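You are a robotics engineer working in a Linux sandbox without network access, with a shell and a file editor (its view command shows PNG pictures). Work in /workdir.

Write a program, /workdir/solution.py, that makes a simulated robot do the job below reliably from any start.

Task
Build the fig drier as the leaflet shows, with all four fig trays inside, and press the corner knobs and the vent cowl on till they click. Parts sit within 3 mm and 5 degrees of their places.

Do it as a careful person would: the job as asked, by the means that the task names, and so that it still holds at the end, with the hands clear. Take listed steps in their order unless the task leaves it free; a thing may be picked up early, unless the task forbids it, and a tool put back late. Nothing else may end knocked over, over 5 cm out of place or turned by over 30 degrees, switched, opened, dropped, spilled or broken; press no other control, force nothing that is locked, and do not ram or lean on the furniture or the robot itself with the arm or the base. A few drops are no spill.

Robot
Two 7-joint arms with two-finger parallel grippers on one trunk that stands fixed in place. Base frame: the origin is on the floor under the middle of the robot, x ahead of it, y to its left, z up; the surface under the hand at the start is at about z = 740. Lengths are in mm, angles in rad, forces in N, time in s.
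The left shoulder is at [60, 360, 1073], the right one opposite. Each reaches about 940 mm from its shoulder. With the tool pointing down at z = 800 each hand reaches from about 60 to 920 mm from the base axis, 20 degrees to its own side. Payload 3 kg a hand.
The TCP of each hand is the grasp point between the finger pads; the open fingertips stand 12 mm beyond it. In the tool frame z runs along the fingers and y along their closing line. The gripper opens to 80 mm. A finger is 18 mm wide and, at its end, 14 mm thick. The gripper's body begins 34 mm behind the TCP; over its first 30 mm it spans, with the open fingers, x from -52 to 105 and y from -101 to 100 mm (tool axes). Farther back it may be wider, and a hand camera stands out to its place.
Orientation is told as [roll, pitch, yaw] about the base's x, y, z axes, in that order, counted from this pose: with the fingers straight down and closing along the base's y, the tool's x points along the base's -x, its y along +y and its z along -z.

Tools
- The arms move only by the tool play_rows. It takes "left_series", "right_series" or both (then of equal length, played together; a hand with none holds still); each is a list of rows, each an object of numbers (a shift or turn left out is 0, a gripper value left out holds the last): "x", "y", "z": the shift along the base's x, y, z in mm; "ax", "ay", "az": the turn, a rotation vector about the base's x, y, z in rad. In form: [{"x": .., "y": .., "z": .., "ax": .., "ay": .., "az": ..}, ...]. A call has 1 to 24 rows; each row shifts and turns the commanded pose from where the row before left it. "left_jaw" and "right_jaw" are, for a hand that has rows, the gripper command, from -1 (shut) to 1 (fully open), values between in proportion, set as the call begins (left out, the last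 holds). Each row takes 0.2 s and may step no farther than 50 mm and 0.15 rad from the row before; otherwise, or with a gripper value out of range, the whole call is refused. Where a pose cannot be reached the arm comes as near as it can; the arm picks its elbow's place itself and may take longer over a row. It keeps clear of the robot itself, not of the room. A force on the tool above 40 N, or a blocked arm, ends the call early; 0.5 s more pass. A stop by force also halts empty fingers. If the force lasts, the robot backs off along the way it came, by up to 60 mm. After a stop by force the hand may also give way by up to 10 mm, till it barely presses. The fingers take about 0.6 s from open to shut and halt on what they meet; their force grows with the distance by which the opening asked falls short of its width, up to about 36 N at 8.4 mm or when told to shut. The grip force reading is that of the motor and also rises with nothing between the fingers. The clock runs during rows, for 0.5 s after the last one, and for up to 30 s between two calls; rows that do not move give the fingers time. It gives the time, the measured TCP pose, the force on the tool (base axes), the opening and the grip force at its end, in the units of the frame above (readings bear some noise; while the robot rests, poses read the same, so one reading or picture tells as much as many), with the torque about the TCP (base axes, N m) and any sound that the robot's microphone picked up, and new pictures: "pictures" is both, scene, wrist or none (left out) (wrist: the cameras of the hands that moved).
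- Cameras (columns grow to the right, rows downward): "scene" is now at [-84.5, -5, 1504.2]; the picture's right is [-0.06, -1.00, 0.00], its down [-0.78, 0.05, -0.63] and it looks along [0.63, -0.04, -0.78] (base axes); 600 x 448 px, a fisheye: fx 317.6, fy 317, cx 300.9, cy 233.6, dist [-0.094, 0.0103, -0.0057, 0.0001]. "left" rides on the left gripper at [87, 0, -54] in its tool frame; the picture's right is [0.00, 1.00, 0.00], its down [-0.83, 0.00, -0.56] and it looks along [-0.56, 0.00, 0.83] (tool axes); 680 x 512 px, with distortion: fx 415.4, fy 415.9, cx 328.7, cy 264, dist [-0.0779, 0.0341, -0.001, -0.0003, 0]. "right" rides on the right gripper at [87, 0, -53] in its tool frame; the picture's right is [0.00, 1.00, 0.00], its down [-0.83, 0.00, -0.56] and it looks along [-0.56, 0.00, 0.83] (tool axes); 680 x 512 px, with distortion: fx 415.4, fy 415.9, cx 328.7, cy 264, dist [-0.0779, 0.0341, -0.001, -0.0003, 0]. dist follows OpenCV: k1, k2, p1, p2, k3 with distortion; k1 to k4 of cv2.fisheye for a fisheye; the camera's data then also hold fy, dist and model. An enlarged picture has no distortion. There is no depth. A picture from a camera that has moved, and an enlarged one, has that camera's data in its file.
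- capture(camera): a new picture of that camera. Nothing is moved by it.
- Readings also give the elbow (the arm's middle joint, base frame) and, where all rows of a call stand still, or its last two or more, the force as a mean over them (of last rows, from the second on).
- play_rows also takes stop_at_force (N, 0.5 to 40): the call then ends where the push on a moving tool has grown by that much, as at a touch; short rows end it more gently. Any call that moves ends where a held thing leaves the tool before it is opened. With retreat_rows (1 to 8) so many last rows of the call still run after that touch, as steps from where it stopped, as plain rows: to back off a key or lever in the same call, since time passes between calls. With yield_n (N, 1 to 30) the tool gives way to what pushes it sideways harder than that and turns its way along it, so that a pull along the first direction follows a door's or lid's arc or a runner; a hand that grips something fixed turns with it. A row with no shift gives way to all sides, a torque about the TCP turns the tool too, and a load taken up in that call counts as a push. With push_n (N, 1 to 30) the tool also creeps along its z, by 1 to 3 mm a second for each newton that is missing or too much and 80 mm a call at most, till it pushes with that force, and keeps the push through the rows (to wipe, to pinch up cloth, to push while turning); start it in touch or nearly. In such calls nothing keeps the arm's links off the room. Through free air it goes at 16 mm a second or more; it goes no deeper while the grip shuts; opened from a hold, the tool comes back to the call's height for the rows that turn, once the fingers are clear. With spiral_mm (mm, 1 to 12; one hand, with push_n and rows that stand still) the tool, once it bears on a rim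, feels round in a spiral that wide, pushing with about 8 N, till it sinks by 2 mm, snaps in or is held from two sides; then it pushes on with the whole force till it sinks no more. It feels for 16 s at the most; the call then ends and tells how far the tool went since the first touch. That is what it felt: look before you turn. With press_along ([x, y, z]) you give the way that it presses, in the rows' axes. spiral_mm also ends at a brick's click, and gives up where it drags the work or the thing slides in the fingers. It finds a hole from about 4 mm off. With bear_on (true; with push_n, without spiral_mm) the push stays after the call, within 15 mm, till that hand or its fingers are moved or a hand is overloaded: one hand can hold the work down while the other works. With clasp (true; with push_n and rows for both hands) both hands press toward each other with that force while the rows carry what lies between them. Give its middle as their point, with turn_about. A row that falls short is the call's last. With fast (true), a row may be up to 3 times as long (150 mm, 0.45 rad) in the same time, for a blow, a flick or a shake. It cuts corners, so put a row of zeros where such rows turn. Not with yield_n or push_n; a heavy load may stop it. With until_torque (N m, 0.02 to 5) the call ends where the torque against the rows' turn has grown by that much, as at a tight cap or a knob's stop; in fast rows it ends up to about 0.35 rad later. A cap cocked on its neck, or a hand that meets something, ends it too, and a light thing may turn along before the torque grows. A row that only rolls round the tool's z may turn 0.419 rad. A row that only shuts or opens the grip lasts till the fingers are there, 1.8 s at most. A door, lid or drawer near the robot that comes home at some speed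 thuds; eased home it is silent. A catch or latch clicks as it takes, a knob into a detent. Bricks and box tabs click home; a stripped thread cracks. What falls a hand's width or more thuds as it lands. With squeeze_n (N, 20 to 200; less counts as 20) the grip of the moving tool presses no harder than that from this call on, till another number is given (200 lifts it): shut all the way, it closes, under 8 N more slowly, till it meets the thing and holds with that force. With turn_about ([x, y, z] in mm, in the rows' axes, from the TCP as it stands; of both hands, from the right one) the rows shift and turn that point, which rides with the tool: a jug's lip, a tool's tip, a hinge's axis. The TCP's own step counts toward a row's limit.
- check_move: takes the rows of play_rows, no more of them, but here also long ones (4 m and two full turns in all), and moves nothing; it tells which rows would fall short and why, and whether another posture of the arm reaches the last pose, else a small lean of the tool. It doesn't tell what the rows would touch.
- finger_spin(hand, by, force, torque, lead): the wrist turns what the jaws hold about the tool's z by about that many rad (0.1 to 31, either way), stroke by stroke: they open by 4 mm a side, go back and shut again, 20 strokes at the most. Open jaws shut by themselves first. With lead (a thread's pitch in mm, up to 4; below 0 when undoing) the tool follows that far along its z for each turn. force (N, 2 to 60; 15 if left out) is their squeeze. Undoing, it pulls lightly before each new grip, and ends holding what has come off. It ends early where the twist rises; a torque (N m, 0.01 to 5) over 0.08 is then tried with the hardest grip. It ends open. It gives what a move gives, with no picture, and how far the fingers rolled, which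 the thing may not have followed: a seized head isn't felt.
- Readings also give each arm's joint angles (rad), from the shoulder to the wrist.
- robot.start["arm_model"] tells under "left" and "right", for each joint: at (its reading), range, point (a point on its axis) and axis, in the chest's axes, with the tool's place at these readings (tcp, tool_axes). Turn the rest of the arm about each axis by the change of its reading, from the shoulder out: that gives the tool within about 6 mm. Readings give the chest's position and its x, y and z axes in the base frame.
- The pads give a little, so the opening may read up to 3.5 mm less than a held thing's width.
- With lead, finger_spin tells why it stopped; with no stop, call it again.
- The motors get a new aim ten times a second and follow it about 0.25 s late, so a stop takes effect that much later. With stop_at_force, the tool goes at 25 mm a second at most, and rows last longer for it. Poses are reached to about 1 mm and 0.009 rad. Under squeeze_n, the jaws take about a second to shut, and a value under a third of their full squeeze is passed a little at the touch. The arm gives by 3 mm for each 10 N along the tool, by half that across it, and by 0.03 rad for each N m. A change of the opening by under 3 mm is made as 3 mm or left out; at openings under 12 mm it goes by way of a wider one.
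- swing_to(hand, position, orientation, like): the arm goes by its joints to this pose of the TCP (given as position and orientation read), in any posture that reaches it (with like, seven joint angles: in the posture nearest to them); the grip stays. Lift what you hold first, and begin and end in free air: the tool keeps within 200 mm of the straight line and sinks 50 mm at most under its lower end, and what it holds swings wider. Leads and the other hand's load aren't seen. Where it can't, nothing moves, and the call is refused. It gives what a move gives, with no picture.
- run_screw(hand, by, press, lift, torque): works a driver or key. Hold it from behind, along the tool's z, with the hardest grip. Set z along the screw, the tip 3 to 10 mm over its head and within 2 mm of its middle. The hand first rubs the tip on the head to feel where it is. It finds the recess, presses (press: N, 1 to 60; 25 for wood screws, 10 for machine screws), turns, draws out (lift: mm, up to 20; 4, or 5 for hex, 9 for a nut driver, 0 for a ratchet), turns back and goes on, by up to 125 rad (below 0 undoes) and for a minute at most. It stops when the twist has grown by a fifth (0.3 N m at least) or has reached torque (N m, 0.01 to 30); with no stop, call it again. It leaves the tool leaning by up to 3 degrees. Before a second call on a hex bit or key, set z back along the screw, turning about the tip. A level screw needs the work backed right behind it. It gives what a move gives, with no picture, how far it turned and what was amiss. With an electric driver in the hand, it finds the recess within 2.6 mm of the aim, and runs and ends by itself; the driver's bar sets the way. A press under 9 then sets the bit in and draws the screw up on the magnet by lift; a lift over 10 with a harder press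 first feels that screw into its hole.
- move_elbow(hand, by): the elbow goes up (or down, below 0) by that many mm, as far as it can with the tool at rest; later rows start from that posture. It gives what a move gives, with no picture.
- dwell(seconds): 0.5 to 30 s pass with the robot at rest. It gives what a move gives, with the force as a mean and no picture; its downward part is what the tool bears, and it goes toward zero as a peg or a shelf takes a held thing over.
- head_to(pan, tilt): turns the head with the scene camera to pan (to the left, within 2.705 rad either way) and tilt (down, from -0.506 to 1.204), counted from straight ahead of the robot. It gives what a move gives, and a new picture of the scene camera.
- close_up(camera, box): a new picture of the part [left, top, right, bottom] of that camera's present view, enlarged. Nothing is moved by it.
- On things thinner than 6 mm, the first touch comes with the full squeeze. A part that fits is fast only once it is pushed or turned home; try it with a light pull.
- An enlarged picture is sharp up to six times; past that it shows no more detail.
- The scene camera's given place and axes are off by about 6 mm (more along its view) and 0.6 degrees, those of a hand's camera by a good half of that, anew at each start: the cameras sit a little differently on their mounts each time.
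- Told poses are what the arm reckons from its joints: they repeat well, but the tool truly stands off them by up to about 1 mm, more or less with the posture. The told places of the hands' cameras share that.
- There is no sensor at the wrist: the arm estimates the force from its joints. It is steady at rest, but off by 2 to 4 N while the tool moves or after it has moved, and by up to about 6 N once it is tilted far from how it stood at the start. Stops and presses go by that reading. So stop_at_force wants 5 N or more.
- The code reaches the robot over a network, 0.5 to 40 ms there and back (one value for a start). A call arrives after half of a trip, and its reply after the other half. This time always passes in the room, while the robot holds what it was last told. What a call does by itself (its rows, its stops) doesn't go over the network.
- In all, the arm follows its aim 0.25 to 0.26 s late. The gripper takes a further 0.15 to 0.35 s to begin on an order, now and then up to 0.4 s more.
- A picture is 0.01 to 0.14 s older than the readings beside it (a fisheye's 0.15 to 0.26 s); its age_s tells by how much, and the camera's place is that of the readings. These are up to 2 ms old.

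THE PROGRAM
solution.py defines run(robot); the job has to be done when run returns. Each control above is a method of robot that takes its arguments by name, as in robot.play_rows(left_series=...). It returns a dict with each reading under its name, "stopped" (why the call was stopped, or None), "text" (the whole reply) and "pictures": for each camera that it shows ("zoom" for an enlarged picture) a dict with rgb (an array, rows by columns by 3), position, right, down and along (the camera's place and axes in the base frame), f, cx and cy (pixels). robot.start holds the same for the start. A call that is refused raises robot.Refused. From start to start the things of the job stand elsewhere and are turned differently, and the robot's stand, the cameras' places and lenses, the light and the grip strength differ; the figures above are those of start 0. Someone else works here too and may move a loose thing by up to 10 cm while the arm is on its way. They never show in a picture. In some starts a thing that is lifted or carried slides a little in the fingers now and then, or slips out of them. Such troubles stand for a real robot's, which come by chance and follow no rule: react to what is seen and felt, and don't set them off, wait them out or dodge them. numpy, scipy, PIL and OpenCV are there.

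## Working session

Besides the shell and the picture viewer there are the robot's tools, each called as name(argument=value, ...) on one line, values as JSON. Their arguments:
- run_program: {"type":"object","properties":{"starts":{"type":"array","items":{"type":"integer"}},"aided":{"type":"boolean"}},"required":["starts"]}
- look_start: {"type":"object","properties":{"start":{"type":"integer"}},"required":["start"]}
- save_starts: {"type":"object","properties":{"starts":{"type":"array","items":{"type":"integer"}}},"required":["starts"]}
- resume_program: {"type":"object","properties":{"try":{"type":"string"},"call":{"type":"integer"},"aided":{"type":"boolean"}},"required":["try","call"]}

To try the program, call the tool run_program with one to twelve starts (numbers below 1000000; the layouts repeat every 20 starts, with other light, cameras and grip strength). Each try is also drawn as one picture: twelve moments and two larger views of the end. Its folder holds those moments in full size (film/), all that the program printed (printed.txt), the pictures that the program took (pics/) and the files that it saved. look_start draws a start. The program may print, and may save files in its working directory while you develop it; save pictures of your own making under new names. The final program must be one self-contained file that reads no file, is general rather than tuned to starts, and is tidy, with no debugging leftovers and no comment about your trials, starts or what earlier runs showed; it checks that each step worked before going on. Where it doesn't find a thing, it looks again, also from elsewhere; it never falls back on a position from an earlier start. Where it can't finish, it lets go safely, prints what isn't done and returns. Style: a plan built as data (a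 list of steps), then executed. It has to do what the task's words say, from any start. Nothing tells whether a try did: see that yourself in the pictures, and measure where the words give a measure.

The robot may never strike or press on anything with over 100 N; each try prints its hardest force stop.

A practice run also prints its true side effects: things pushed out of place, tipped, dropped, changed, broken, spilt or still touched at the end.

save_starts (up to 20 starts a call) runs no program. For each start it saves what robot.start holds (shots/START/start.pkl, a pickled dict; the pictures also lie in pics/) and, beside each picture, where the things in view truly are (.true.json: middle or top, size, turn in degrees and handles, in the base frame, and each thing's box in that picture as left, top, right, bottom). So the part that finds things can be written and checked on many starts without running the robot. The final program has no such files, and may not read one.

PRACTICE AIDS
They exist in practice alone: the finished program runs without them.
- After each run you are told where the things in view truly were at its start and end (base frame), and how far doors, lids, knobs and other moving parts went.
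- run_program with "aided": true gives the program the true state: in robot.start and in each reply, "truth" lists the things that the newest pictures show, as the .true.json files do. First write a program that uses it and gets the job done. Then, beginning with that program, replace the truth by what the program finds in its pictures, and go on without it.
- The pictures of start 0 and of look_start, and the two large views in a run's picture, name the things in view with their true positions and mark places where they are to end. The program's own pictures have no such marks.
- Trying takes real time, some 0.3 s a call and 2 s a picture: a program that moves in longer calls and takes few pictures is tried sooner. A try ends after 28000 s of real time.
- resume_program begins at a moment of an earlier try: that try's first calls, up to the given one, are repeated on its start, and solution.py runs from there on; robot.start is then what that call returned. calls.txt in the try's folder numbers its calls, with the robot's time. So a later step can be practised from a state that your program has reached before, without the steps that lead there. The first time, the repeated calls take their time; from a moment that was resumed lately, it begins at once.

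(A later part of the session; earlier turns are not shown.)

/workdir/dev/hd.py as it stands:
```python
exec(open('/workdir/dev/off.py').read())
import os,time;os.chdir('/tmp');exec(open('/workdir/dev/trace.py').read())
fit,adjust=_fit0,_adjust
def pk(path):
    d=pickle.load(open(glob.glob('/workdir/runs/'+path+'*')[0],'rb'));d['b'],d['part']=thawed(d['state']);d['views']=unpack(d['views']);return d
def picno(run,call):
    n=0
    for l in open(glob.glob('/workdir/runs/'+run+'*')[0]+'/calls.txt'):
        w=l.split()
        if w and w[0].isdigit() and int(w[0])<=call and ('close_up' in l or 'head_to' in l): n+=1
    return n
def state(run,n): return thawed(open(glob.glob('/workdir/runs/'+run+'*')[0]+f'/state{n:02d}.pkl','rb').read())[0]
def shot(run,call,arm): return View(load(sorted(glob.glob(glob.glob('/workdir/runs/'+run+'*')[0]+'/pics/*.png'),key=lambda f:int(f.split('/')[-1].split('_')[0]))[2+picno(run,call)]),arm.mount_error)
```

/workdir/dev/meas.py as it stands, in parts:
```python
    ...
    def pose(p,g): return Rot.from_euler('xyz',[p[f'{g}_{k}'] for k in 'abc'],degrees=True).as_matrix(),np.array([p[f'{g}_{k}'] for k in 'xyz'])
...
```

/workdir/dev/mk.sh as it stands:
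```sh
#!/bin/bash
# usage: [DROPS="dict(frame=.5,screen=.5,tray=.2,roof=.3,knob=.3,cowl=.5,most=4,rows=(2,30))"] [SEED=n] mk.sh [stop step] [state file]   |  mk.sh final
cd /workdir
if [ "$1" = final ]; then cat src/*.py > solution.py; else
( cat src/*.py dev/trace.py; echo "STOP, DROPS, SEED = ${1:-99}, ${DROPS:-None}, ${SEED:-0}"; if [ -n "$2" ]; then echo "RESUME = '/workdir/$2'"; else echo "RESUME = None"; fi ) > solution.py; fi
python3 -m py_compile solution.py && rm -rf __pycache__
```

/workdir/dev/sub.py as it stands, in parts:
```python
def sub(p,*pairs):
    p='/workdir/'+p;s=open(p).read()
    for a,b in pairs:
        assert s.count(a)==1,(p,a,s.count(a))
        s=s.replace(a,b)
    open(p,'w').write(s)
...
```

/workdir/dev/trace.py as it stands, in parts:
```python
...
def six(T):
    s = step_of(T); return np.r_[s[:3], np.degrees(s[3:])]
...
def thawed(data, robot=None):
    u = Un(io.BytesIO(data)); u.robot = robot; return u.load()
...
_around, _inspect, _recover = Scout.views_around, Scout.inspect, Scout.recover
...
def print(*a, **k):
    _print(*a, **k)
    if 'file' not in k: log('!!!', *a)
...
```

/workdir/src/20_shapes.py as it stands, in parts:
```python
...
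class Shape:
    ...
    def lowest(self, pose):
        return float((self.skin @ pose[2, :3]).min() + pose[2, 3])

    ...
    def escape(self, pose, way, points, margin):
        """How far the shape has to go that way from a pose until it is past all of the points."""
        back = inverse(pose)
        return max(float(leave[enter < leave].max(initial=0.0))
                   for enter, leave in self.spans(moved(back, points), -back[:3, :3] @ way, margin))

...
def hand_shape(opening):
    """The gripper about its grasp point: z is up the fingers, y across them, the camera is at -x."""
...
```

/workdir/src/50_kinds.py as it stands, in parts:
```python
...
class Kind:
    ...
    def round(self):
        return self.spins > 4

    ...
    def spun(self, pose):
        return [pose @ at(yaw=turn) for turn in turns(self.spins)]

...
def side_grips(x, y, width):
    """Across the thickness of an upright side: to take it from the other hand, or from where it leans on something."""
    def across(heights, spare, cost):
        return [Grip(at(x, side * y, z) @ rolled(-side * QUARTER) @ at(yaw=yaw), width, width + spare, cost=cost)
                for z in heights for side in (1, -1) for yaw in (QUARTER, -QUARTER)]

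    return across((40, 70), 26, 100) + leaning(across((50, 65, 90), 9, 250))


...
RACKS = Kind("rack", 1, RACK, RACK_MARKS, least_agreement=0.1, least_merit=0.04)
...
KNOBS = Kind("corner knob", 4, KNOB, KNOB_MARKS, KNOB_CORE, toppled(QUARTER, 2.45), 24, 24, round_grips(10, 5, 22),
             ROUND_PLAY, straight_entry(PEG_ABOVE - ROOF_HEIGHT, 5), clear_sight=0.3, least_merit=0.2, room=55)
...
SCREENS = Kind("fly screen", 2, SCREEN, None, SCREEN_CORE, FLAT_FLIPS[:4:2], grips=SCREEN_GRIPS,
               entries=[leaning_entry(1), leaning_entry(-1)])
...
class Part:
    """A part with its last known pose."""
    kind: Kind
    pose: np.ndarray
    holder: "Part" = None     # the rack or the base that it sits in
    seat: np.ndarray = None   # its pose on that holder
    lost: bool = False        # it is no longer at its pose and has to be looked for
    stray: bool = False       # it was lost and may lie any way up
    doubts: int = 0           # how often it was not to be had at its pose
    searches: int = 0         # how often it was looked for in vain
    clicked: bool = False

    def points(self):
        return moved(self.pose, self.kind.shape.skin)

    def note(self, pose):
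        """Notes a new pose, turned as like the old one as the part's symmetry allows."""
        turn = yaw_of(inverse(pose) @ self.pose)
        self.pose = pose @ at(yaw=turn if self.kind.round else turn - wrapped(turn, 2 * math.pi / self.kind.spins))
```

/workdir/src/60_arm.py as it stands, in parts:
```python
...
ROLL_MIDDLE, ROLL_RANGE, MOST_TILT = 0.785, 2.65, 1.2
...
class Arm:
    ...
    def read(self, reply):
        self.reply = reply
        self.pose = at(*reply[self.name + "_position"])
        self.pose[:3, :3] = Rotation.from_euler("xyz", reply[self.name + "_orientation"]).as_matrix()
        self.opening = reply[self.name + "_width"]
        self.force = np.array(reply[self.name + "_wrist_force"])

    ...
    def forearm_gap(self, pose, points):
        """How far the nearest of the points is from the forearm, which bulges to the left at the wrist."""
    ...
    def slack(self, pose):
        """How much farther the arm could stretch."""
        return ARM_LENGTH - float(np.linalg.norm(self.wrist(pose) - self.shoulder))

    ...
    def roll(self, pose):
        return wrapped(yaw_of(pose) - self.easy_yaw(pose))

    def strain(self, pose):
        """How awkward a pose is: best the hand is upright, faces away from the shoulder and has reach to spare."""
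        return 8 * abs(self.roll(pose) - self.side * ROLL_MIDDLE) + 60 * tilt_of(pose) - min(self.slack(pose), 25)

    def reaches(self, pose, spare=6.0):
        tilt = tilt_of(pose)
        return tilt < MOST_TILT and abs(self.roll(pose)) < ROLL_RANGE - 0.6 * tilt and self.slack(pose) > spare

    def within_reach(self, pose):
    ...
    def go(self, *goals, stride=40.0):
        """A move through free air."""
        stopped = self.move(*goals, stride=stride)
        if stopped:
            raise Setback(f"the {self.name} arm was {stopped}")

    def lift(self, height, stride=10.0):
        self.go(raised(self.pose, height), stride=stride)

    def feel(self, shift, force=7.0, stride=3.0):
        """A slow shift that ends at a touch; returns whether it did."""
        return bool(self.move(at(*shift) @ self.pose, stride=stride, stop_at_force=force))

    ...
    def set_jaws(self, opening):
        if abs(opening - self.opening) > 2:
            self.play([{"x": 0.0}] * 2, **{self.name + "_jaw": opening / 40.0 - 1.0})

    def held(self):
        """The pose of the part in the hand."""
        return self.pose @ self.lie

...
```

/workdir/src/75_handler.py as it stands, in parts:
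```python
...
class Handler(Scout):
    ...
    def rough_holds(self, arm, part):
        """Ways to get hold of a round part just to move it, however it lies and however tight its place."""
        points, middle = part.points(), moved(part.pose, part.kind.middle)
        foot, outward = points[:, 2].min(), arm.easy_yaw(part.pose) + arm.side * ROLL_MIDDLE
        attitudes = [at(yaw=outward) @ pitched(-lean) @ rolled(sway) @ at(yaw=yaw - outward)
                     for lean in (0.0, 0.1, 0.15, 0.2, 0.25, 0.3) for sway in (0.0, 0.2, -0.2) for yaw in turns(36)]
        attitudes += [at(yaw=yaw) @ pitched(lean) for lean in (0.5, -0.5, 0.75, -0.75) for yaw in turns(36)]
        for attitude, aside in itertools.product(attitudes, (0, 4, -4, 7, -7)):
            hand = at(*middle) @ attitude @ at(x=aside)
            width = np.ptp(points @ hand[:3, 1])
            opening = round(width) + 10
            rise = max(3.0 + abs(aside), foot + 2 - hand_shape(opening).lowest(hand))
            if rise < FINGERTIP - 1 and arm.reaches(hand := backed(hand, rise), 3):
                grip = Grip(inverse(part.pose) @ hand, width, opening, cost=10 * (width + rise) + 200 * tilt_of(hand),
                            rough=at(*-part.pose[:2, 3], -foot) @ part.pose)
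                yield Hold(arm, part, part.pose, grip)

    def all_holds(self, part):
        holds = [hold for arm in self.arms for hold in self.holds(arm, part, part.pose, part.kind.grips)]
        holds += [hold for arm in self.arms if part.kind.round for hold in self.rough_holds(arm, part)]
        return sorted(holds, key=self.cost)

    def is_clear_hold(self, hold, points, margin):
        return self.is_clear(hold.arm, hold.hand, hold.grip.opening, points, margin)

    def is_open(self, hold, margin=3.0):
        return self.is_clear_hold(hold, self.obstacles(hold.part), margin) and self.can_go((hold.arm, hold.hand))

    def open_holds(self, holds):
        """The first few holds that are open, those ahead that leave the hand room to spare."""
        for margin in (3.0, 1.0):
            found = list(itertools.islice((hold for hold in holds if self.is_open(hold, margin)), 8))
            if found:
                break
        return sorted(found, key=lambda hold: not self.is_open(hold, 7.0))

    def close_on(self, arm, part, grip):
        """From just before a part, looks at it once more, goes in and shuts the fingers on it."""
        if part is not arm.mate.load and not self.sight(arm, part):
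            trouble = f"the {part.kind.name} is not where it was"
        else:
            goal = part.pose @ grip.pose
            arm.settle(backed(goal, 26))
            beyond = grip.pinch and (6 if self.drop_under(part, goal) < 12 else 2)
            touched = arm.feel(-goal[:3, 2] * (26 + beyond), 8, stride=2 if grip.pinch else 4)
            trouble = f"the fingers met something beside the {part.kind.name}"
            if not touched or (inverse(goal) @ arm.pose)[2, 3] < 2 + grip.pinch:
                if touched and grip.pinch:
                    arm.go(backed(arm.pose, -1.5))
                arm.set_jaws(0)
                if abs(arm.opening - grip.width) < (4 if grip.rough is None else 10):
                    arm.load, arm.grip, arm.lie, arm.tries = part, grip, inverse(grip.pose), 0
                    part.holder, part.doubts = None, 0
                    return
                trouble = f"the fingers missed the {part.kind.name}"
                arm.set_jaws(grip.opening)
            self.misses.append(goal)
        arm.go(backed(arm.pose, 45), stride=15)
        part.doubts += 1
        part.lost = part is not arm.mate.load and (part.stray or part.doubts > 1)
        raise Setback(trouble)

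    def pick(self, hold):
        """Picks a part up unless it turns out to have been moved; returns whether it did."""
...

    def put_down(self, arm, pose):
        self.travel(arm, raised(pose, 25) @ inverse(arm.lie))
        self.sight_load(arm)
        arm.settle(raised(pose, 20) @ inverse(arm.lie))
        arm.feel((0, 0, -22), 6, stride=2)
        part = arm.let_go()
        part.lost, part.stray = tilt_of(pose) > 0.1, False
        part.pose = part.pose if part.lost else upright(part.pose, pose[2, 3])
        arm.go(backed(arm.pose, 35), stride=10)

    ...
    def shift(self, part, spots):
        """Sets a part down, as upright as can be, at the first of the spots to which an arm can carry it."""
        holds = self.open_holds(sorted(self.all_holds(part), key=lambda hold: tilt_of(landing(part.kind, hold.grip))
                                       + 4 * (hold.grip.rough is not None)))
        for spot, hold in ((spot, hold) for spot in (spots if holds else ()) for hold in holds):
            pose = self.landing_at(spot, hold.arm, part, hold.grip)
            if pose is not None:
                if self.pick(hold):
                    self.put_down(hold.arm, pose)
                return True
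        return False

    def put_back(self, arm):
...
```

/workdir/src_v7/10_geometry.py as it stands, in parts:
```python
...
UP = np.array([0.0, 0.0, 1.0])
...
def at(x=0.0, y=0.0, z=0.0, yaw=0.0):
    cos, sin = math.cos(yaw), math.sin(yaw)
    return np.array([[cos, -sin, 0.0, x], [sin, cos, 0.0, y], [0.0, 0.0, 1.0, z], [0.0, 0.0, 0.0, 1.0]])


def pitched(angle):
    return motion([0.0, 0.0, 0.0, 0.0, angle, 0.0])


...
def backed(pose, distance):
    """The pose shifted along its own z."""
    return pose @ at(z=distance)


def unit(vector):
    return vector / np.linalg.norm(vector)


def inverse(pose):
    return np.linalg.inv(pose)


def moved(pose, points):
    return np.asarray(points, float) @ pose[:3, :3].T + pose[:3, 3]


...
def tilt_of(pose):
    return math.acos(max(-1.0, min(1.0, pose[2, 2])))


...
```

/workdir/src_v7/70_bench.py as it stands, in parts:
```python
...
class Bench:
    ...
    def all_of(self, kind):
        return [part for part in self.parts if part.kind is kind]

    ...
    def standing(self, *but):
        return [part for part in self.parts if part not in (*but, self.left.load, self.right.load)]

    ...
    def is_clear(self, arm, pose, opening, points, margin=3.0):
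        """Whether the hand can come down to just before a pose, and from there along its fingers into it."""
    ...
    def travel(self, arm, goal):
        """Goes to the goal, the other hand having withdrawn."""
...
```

```bash
cd /workdir; python3 - <<'E'
exec(open('dev/sub.py').read())
sub('src/75_handler.py',('''        return self.is_clear(hold.arm, hold.hand, hold.grip.opening, points, margin)
''','''        return all(self.is_clear(hold.arm, hold.hand, opening, points, margin)
                   for opening in (hold.grip.opening, round(hold.grip.width)))
'''))
E
cat > dev/i7.py <<'E'
exec(open('/workdir/dev/hd.py').read())
def why(b,h,margin=1.0):
    out=[]
    for other in b.standing(h.part):
        for op in (h.grip.opening,round(h.grip.width)):
            hand=hand_shape(op); P=other.points(); pose=h.hand
            r=[h.arm.forearm_gap(pose,P)<margin+2, hand.escape(backed(pose,35),UP,P,margin)>0, hand.escape(backed(pose,margin-.5),pose[:3,2],P,margin)>0]
            if any(r): out.append(other.kind.name.split()[-1]+''.join(c for c,x in zip('FUZ',r) if x)); break
    return out+(['table'] if hand_shape(h.grip.opening).lowest(h.hand)<b.table_z else [])
if __name__=='__main__':
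  d=pk('041_start40/insp0185'); b,part=d['b'],d['part']; b.views_around=lambda *a:d['views']; b.can_go=lambda *a:True
  _inspect(b,part,d['guess'])
  H=[h for h in b.all_holds(part) if not h.grip.pinch]
  print(len(H),sum(b.is_open(h,1.) for h in H))
  for h in [h for h in H if not h.grip.seats and h.grip.pose[2,3]<120][:14]: print(h.arm.name,np.round(six(h.grip.pose)[:3]),round(tilt_of(h.hand),2),round(h.arm.roll(h.hand),2),why(b,h))
E
python3 dev/i7.py | head -20
```

```text
84 0
right [ 0. 80. 90.] 1.11 -1.1 ['screenZ']
right [  0. -80.  90.] 1.11 -1.1 ['screenZ']
right [ 0. 80. 65.] 1.11 -1.11 ['roofUZ', 'screenZ']
right [  0. -80.  65.] 1.11 -1.11 ['roofUZ', 'screenZ']
right [ 0. 80. 50.] 1.11 -1.12 ['roofUZ', 'table']
right [  0. -80.  50.] 1.11 -1.12 ['roofUZ', 'table']
```

```bash
cd /workdir; python3 - <<'E'
exec(open('dev/sub.py').read())
sub('src/60_arm.py',('ROLL_RANGE - 0.6 * tilt and','ROLL_RANGE - 0.6 * min(tilt, 0.6) and'))
sub('src/50_kinds.py',('across((50, 65, 90), 9, 250)','across((45, 55, 70, 95), 9, 250)'))
E
python3 dev/i7.py | head -20; cat > dev/i8.py <<'E'
exec(open('/workdir/dev/hd.py').read())
b=thawed(open(sorted(glob.glob('/workdir/runs/041_start44/found*.pkl'))[-1],'rb').read())[0]
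b.can_go=lambda *a:True; arm=b.right
az=math.atan2(-597+360,920.4-60)
for lean in (0.6,0.7,0.8,0.9,1.0):
  row=[]
  for yaw,sg in ((az,-1),(az+math.pi,1)):
    for aside,rise in ((0,8),(0,10),(4*sg,10),(-4*sg,10),(7*sg,10),(-7*sg,10)):
        h=backed(at(920.4,-597,750,yaw)@pitched(sg*lean)@at(x=aside),rise)
        row.append((round(arm.slack(h)),round(hand_shape(32).lowest(h)-740)))
  print(lean,round(arm.roll(h),2),row)
E
python3 dev/i8.py
```

```text
90 0
right [ 0. 80. 95.] 1.11 -1.1 ['screenZ']
right [  0. -80.  95.] 1.11 -1.1 ['screenZ']
right [ 0. 80. 70.] 1.11 -1.11 ['screenZ']
right [  0. -80.  70.] 1.11 -1.11 ['screenZ']
right [ 0. 80. 55.] 1.11 -1.12 ['roofUZ', 'screenZ', 'table']
right [  0. -80.  55.] 1.11 -1.12 ['roofUZ', 'screenZ', 'table']
right [ 0. 80. 45.] 1.11 -1.12 ['roofUZ', 'screenZ', 'table']
right [  0. -80.  45.] 1.11 -1.12 ['roofUZ', 'screenZ', 'table']
right [ 0. 80. 70.] 1.11 2.03 ['screenZ']
right [  0. -80.  70.] 1.11 2.03 ['screenZ']
right [ 0. 80. 95.] 1.11 2.05 ['screenZ']
right [  0. -80.  95.] 1.11 2.05 ['screenZ']
0.6 2.36 [(-4, -13), (-2, -11), (0, -14), (-5, -9), (2, -15), (-7, -7), (-4, 2), (-2, 3), (0, 1), (-5, 6), (2, -1), (-7, 7)]
0.7 2.36 [(2, -24), (4, -22), (6, -25), (1, -20), (7, -27), (0, -18), (2, 1), (4, 3), (6, 0), (1, 5), (7, -2), (0, 7)]
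0.8 2.36 [(5, -35), (7, -33), (8, -36), (5, -30), (9, -38), (4, -28), (5, 1), (7, 2), (8, -1), (5, 5), (9, -3), (4, 7)]
0.9 2.36 [(4, -45), (6, -44), (8, -47), (5, -41), (8, -49), (4, -38), (4, -3), (6, -2), (8, -5), (5, 1), (8, -8), (4, 3)]
1.0 2.36 [(1, -55), (3, -54), (4, -57), (2, -50), (4, -59), (2, -48), (1, -10), (3, -9), (4, -12), (2, -6), (4, -15), (2, -3)]
```

```bash
cd /workdir; python3 - <<'E'
exec(open('dev/sub.py').read())
sub('src/60_arm.py',('''        tilt = tilt_of(pose)
        return tilt < MOST_TILT and abs(self.roll(pose)) < ROLL_RANGE - 0.6 * min(tilt, 0.6) and self.slack(pose) > spare
''','''        tilt, (x, y) = tilt_of(pose), unit(pose[:2, 3] - self.shoulder[:2])
        most_roll = ROLL_RANGE - 0.15 * tilt - 0.5 * abs(x * pose[1, 2] - y * pose[0, 2])
        return tilt < MOST_TILT and abs(self.roll(pose)) < most_roll and self.slack(pose) > spare
'''))
sub('src/75_handler.py',('(0.5, -0.5, 0.75, -0.75)','(0.5, -0.5, 0.65, -0.65, 0.8, -0.8)'))
E
cat > dev/i9.py <<'E'
__name__='x'; exec(open('/workdir/dev/i7.py').read())
d=pk('041_start40/insp0185'); b,part=d['b'],d['part']; b.views_around=lambda *a:d['views']; b.can_go=lambda *a:True
_inspect(b,part,d['guess'])
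H=[h for h in b.all_holds(part) if h.grip.pinch]
print(len(H))
for h in H[:14]: print(h.arm.name,np.round(six(h.grip.pose)[:3]),round(tilt_of(h.hand),2),round(h.arm.roll(h.hand),2),round(h.arm.slack(h.hand)),why(b,h))
b=thawed(open(sorted(glob.glob('/workdir/runs/041_start44/found*.pkl'))[-1],'rb').read())[0]
b.can_go=lambda *a:True
part=[p for p in b.all_of(KNOBS) if p.holder is None][0]
for x,y in ((920.4,-597),(925,-597),(925,-610)):
    part.pose=at(x,y,740)
    H=b.open_holds(b.all_holds(part)); print(x,y,len(H),[(round(tilt_of(h.hand),2),round(h.arm.slack(h.hand)),np.round(inverse(h.grip.pose)@(0,0,10,1))[:3]) for h in H[:3]])
E
python3 dev/i9.py | head -20; grep -h "inspect" runs/041_start4[49]/log.txt | grep screen | cut -c1-170
```

```text
181 !!! inspect fly screen True q [72.2 72.0 71.6 71.6] mid [837.4 -279.1 813.9] tilt 0 true [836.0, -280.0] z745.0 yaw0.0 tilt0 9s
309 !!! inspect fly screen True q [66.4 66.2 66.1 59.1] mid [837.0 -284.7 813.2] tilt 3 true [836.0, -284.0] z745.0 yaw0.0 tilt4 9sTraceback (most recent call last):
  File "/workdir/dev/i9.py", line 1, in <module>
    __name__='x'; exec(open('/workdir/dev/i7.py').read())
                  ~~~~^^^^^^^^^^^^^^^^^^^^^^^^^^^^^^^^^^^
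  File "<string>", line 1, in <module>
  File "<string>", line 1, in <module>
  File "<string>", line 2, in <module>
  File "/workdir/src/50_kinds.py", line 159, in <module>
    @dataclass(eq=False)
     ~~~~~~~~~^^^^^^^^^^
    return _process_class(cls, init, repr, eq, order, unsafe_hash,
                          frozen, match_args, kw_only, slots,
                          weakref_slot)
    and _is_type(type, cls, dataclasses, dataclasses.KW_ONLY,
        ~~~~~~~~^^^^^^^^^^^^^^^^^^^^^^^^^^^^^^^^^^^^^^^^^^^^^
                 _is_kw_only))):
                 ^^^^^^^^^^^^
    ns = sys.modules.get(cls.__module__).__dict__
         ^^^^^^^^^^^^^^^^^^^^^^^^^^^^^^^^^^^^^^^^
AttributeError: 'NoneType' object has no attribute '__dict__'. Did you mean: '__dir__'?
```

```bash
cd /workdir; python3 - <<'E'
exec(open('dev/sub.py').read())
sub('src/50_kinds.py',('''    holder: "Part" = None     #''','''    holder: object = None     #'''))
E
python3 dev/i9.py 2>&1 | head -20
```

```text
4
right [ 14.  40. 134.] 1.17 -0.85 23 ['frameUZ', 'frameF']
right [ 14.  70. 110.] 1.17 0.71 45 ['frameUZ', 'frameF']
right [14. 70. 70.] 1.17 0.69 33 ['frameUZ', 'frameF']
right [14. 70. 30.] 1.17 0.67 19 ['rackZ', 'frameFUZ', 'frameF']
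920.4 -597 2 [(0.8, 3, array([  7.,   0., -10.])), (0.8, 3, array([  7.,   0., -10.]))]
925 -597 0 []
925 -610 0 []
```

```bash
cd /workdir; python3 - <<'E'
exec(open('dev/sub.py').read())
sub('src/50_kinds.py',('across((45, 55, 70, 95), 9, 250)','across((45, 70, 95), 12, 250)'))
sub('src/75_handler.py',('''                arm.set_jaws(0)
                if abs(arm.opening - grip.width) < (4 if grip.rough is None else 10):
                    arm.load, arm.grip, arm.lie, arm.tries = part, grip, inverse(grip.pose), 0
                    part.holder, part.doubts = None, 0
                    return
                trouble = f"the fingers missed the {part.kind.name}"
                arm.set_jaws(grip.opening)
''','''                if arm.grasp(part, grip):
                    return
                trouble = f"the fingers missed the {part.kind.name}"
'''),
('''    def put_down(self, arm, pose):
''','''    def pick_leaning_screen(self, part):
        """Picks up a screen whose top has fallen against that of the one in the rack; returns whether it lies so.

        Both are lifted a little and let down: the other sinks back into its slot and leaves this one the higher.
        """
        arm, grip = self.right, SCREENS.grips[0]
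        for other in self.all_of(SCREENS):
            foot, top = moved(inverse(other.pose) @ part.pose, [0 * UP, SCREENS.top])
            if other.holder and other.holder.kind is RACKS and np.linalg.norm(top - SCREENS.top) < 25:
                across = np.sign(foot[0]) * other.pose[:3, 0]
                beside = min(SCREENS.spun(other.pose @ at(y=top[1])), key=lambda pose: arm.strain(pose @ grip.pose))
                hand = beside @ grip.pose
                arm.set_jaws(44)
                self.travel(arm, at(*(top[0] * np.sign(foot[0]) - 4) * across + 35 * UP) @ hand)
                arm.feel((0, 0, -35), 8, stride=4)
                arm.set_jaws(0)
                arm.go(at(*4 * across + 14 * UP) @ hand, stride=3)
                arm.set_jaws(26)
                arm.go(at(*8 * across + 18 * UP) @ hand, stride=3)
                part.lost = not arm.grasp(part, grip)
                arm.lift(30)
                return True
        return False

    def put_down(self, arm, pose):
'''))
sub('src/60_arm.py',('''    def held(self):
''','''    def grasp(self, part, grip):
        """Shuts the fingers on a part; returns whether they have it."""
        self.set_jaws(0)
        if abs(self.opening - grip.width) < (4 if grip.rough is None else 10):
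            self.load, self.grip, self.lie, self.tries = part, grip, inverse(grip.pose), 0
            part.holder, part.doubts = None, 0
            return True
        self.set_jaws(grip.opening)
        return False

    def held(self):
'''))
sub('src/80_builder.py',('''                self.pick(hold)
                return True
        return False

    def fetch''','''                self.pick(hold)
                return True
        return kind is SCREENS and self.pick_leaning_screen(part)

    def fetch'''))
E
ls runs/041_start40 | grep "lost\|found" | head -3; dev/mk.sh 10 runs/041_start40/lost0172.pkl
```

```text
found0187.pkl
found0212.pkl
found0240.pkl
```

resume_program(try="041_start40", call=172, aided=true)

```text
start 40: the program ran to its end; ended at 339 s after 42 calls; force stops 0; side effects: none; picture: runs/042_start40/film.png
truly, at the start (base frame, mm): drier base middle [759.0, -65.0, 749.0], turned 7.0 degrees; side frame middle [835.0, -236.0, 835.0], turned 90.0 degrees; side frame middle [835.0, -384.0, 835.0], turned -90.0 degrees; fly screen middle [835.0, -280.0, 815.0], turned 0.0 degrees; fly screen middle [835.0, -330.0, 815.0], turned 0.0 degrees; fig tray middle [616.0, 154.0, 749.0], turned -85.0 degrees; fig tray middle [615.0, 377.0, 749.0], turned 173.0 degrees; fig tray middle [798.0, 152.0, 749.0], turned 106.0 degrees; fig tray middle [828.0, 343.0, 749.0], turned -160.0 degrees; drier roof middle [623.0, -284.0, 752.0], turned -89.0 degrees; corner knob middle [552.0, -106.0, 750.0], turned -34.0 degrees; corner knob middle [921.0, -467.0, 750.0], turned 43.0 degrees; corner knob middle [580.0, -500.0, 750.0], turned 2.0 degrees; corner knob middle [827.0, -459.0, 750.0], turned 3.0 degrees; vent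 cowl middle [624.0, -561.0, 758.0], turned 54.0 degrees
truly, at the end (base frame, mm): drier base middle [668.0, -65.0, 749.0], turned 7.0 degrees; side frame middle [591.0, -73.0, 831.0], turned -174.0 degrees; side frame middle [745.0, -55.0, 831.0], turned 6.0 degrees; fly screen middle [676.0, -131.0, 828.0], turned 7.0 degrees; fly screen middle [836.0, -330.0, 815.0], turned 0.0 degrees; fig tray middle [616.0, 154.0, 749.0], turned -85.0 degrees; fig tray middle [615.0, 377.0, 749.0], turned 173.0 degrees; fig tray middle [798.0, 152.0, 749.0], turned 106.0 degrees; fig tray middle [828.0, 343.0, 749.0], turned -160.0 degrees; drier roof middle [623.0, -284.0, 752.0], turned -89.0 degrees; corner knob middle [653.0, -429.0, 750.0], turned -55.0 degrees; corner knob middle [580.0, -500.0, 750.0], turned 2.0 degrees; corner knob middle [827.0, -459.0, 750.0], turned 3.0 degrees; vent cowl middle [624.0, -561.0, 758.0], turned 54.0 degrees
```

```bash
cd /workdir; grep -E "pick_leaning|grasp" runs/042*/log.txt | cut -c1-170 | head -12; dev/mk.sh 99 runs/041_start44/found0562.pkl
```

```text
188 set_jaws<pick_leaning_screen r t291.9 2 [0. 0. 0.] -> [330.9, -619.9, 1050.7] [0.002, 0.0, -0.005] F [0.0, 1.0, -0.9] w 43.7  
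192 feel<pick_leaning_screen r t302.7 9 [  0.   0. -35.] -> [836.2, -337.6, 884.6] [0.0, 0.009, -0.005] F [2.3, 2.1, -1.2] w 43.7  
193 set_jaws<pick_leaning_screen r t308.4 2 [0. 0. 0.] -> [836.1, -335.4, 884.8] [0.012, 0.007, 0.0] F [2.1, 6.9, 0.1] w 17.7  
194 pick_leaning_screen<bring_nearer r t310.1 6 [ 0.5  9.6 13. ] -> [837.6, -328.3, 897.4] [-0.017, 0.007, -0.009] F [1.6, -0.4, -2.1] w 14.6  
195 set_jaws<pick_leaning_screen r t311.2 2 [0. 0. 0.] -> [837.6, -328.3, 897.6] [-0.017, 0.007, -0.009] F [1.8, -0.8, -1.0] w 25.4  
196 pick_leaning_screen<bring_nearer r t312.4 3 [-1.   6.5  4.2] -> [836.4, -321.9, 902.3] [-0.009, -0.001, 0.0] F [0.2, -0.5, -1.7] w 25.4  
197 set_jaws<grasp r t313.7 2 [0. 0. 0.] -> [836.3, -321.9, 902.3] [-0.009, -0.001, 0.0] F [0.2, -0.3, -1.7] w 6.8  
198 pick_leaning_screen<bring_nearer r t314.8 3 [ 0.  0. 30.] -> [836.5, -321.8, 931.9] [-0.009, -0.001, 0.0] F [1.2, 1.7, -2.4] w 6.8  
```

resume_program(try="041_start44", call=562, aided=true)

```text
start 44: the program ran to its end; ended at 1057 s after 147 calls; force stops 0; side effects: none; picture: runs/043_start44/film.png
truly, at the start (base frame, mm): drier base middle [813.0, -26.0, 749.0], turned -87.0 degrees; side frame middle [835.0, -236.0, 835.0], turned 90.0 degrees; side frame middle [835.0, -384.0, 835.0], turned -90.0 degrees; fly screen middle [835.0, -280.0, 815.0], turned 0.0 degrees; fly screen middle [835.0, -330.0, 815.0], turned 0.0 degrees; fig tray middle [656.0, 210.0, 749.0], turned 3.0 degrees; fig tray middle [614.0, 392.0, 749.0], turned 163.0 degrees; fig tray middle [836.0, 195.0, 749.0], turned 25.0 degrees; fig tray middle [829.0, 401.0, 749.0], turned 58.0 degrees; drier roof middle [616.0, -285.0, 752.0], turned -89.0 degrees;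 corner knob middle [887.0, -523.0, 750.0], turned -66.0 degrees; corner knob middle [673.0, -149.0, 750.0], turned 38.0 degrees; corner knob middle [746.0, -478.0, 750.0], turned -140.0 degrees; corner knob middle [731.0, -583.0, 750.0], turned 13.0 degrees; vent cowl middle [601.0, -443.0, 758.0], turned 9.0 degrees
truly, at the end (base frame, mm): drier base middle [676.0, -53.0, 749.0], turned -88.0 degrees; side frame middle [673.0, 25.0, 831.0], turned 92.0 degrees; side frame middle [679.0, -130.0, 831.0], turned -88.0 degrees; fly screen middle [743.0, -50.0, 828.0], turned 92.0 degrees; fly screen middle [609.0, -55.0, 828.0], turned 92.0 degrees; fig tray middle [676.0, -52.0, 783.0], turned -88.0 degrees; fig tray middle [677.0, -53.0, 815.0], turned 92.0 degrees; fig tray middle [678.0, -53.0, 847.0], turned 92.0 degrees; fig tray middle [677.0, -55.0, 879.0], turned -88.0 degrees; drier roof middle [677.0, -53.0, 912.0], turned -88.0 degrees; corner knob middle [605.0, 28.0, 918.0], turned 6.0 degrees; corner knob middle [741.0, 33.0, 918.0], turned -90.0 degrees; corner knob middle [612.0, -140.0, 918.0], turned 49.0 degrees; vent cowl middle [677.0, -53.0, 932.0], turned 43.0 degrees
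press corner knob 4 on till it clicks: no corner knob can be reached
press the vent cowl on till it clicks: the vent cowl slipped out of the fingers
built
```

```bash
cd /workdir; grep -v "cross<\|set_jaws\|settle<" runs/043*/log.txt | cut -c1-210 | head -32
```

```text
562 ===== 19 press corner knob 4 on till it clicks 0s
562 !!! press corner knob 4 on till it clicks: no corner knob can be reached
567   views recover 2 from call 562 [920.8 -597.4 790.4]
571   views inspect 2 from call 567 [920.7 -596.6 748.9]
571 !!! inspect corner knob True q [76.7 74.6 74.1 73.9] mid [920.7 -597.0 749.7] tilt 1 true [919.0, -598.0] z740.0 yaw-44.0 tilt0 11s
573 move_elbow r t840.2 [329.6, -621.5, 1049.1] [49.9, -256.1, 1382.0] [-1.173, -0.55, 0.387, 2.634, 0.227, 1.035, -0.949] 
584   grip right corner knob rough  tilt 0.80
585   fit sight<close_on KNOB q=0.69 [920.3 -597.4 739.7 -0.0 -0.7 -13.2] d [-0.4 -0.4 -0.0 -0.0 0.0 0.0] true [919.0, -598.0] z740.0 yaw-44.0 tilt0
588 feel<close_on r t862.4 7 [ 17.5  -6.4 -18.1] -> [917.6, -597.1, 761.8] [-0.005, 0.796, 2.793] F [-3.4, -0.4, 0.0] w 31.7  
590 pick<shift r t864.8 3 [ 0.  0. 30.] -> [918.1, -596.6, 791.7] [-0.005, 0.798, 2.792] F [-0.3, 0.6, -0.8] w 20.9  
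593   adj sight_load KNOB n1 q 0.80 [-0.1 -0.5 0.1 -0.0 -0.4 -0.0] at [878.7 -574.2 766.5 -0.0 -0.4 -43.1] true [878.0, -575.0] z767.0 yaw-74.0 tilt1
595 feel<put_down r t871.3 11 [  0.   0. -22.] -> [876.0, -574.5, 761.4] [0.0, 0.803, 2.271] F [-1.2, -2.5, 2.9] w 20.9  
597 put_down<shift r t873.7 4 [-16.2  19.3  24.3] -> [859.7, -555.4, 784.1] [-0.002, 0.803, 2.271] F [-1.7, 0.3, 2.4] w 31.7  
601   fit candidates<visit KNOB q=0.65 [877.5 -575.3 740.3 -0.0 -0.0 167.1] d [0.2 0.1 -0.1 -0.0 0.0 0.0] true [877.0, -576.0] z740.0 yaw-74.0 tilt0
604   grip right corner knob 18  tilt 0.30
605   fit sight<close_on KNOB q=0.76 [877.5 -575.3 739.9 0.0 -0.0 -13.0] d [-0.1 -0.0 -0.4 0.0 -0.0 0.0] true [877.0, -576.0] z740.0 yaw-74.0 tilt0
611 feel<close_on r t893.1 7 [  7.5  -1.7 -24.8] -> [875.4, -574.4, 756.1] [0.005, -0.3, -0.227] F [-1.1, 0.5, 2.4] w 41.8  
613 pick<fetch r t896.2 3 [ 0.  0. 30.] -> [876.3, -573.9, 786.7] [0.005, -0.302, -0.227] F [-0.5, -1.8, 1.0] w 20.9  
616   adj line_up KNOB n1 q 0.86 0.63 0.65 0.00 [-0.3 0.1 0.0 -0.1 0.1 -0.1] [0.2 0.5 -0.9 -0.0 -0.5 0.0] at [748.5 -132.5 939.9 -0.2 -0.5 17.5] rel [-83.0 -68.9 199.2 -0.4 -0.2 -74.7] true [748.0, -133.0] z940
620 engage<set_on r t904.2 6 [ 0. -0. -8.] -> [745.9, -134.4, 931.5] [-0.002, -0.293, 0.295] F [0.7, 0.3, 3.4] w 20.9  
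622   adj engage KNOB n1 q 0.91 0.71 0.64 0.00 [-0.1 0.6 -0.2 -0.1 0.2 0.1] [-0.1 0.5 0.1 -0.0 0.4 0.0] at [747.8 -132.8 914.3 -0.2 0.3 16.9] rel [-83.6 -68.6 173.6 0.2 0.3 -75.4] true [747.0, -134.0] z914.0 ya
623 feel<set_on r t905.8 4 [ 0.   0.  -4.9] -> [745.7, -134.0, 926.6] [-0.002, -0.292, 0.297] F [0.2, 0.3, 1.5] w 20.9  
625 set_on<build_in r t908.2 3 [-8.3 -2.5 28.7] -> [736.9, -137.1, 954.7] [-0.002, -0.292, 0.297] F [1.2, -1.1, 1.3] w 41.8  
630 feel<press_on r t914.9 13 [  0.   0. -25.] -> [747.6, -133.0, 942.3] [0.002, 0.002, 0.302] F [0.8, 0.0, 3.0] w 0.0 STOP touch row 9  
631 press<press_on r t916.0 3 [ 0.  0. -3.] -> [747.4, -133.1, 942.2] [0.0, -0.004, 0.3] F [2.3, 0.4, 6.8] w 0.0  
632 press<press_on r t917.1 3 [ 0.  0. -3.] -> [747.6, -132.8, 942.1] [0.0, -0.004, 0.3] F [1.1, 0.0, 11.4] w 0.0  
633 press<press_on r t918.2 3 [ 0.  0. -3.] -> [747.7, -132.6, 942.0] [0.0, -0.005, 0.3] F [-0.5, -0.7, 16.0] w 0.0  
634 press<press_on r t919.4 3 [ 0.  0. -3.] -> [748.1, -132.8, 940.7] [0.0, -0.007, 0.3] F [-2.8, -1.3, 18.8] w 0.0  [('HEARD', 'snap')]
635 press_on<build_in r t920.7 4 [ 0.  0. 37.] -> [747.4, -133.3, 967.2] [0.002, 0.0, 0.302] F [-1.9, -0.1, 2.0] w 0.0  
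635 ===== 20 press the vent cowl on till it clicks 76s
638   fit candidates<visit COWL q=0.74 [601.8 -442.0 740.4 -0.0 0.0 178.0] d [-2.6 2.3 -0.1 0.0 0.0 0.0] true [601.0, -443.0] z740.0 yaw9.0 tilt0
638   fit candidates<visit COWL q=0.26 [613.5 -401.7 740.4 0.0 0.0 -168.2] d [-2.3 0.4 0.0 -0.0 0.0 0.0] true [601.0, -443.0] z740.0 yaw9.0 tilt0
```

```bash
cd /workdir && ls && cat dev/mk.sh && wc -l src/*.py
```

```text
dev
pics
runs
shots
solution.py
src
src_v1
src_v2
src_v3
src_v4
src_v5
src_v6
src_v7
start0
#!/bin/bash
# usage: [DROPS="dict(frame=.5,screen=.5,tray=.2,roof=.3,knob=.3,cowl=.5,most=4,rows=(2,30))"] [SEED=n] mk.sh [stop step] [state file]   |  mk.sh final
cd /workdir
if [ "$1" = final ]; then cat src/*.py > solution.py; else
( cat src/*.py dev/trace.py; echo "STOP, DROPS, SEED = ${1:-99}, ${DROPS:-None}, ${SEED:-0}"; if [ -n "$2" ]; then echo "RESUME = '/workdir/$2'"; else echo "RESUME = None"; fi ) > solution.py; fi
python3 -m py_compile solution.py && rm -rf __pycache__
   107 src/10_geometry.py
   169 src/20_shapes.py
   194 src/30_vision.py
   222 src/40_finding.py
   180 src/50_kinds.py
   217 src/60_arm.py
   130 src/70_bench.py
   329 src/72_scout.py
   248 src/75_handler.py
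   433 src/80_builder.py
    45 src/90_plan.py
  2274 total
```

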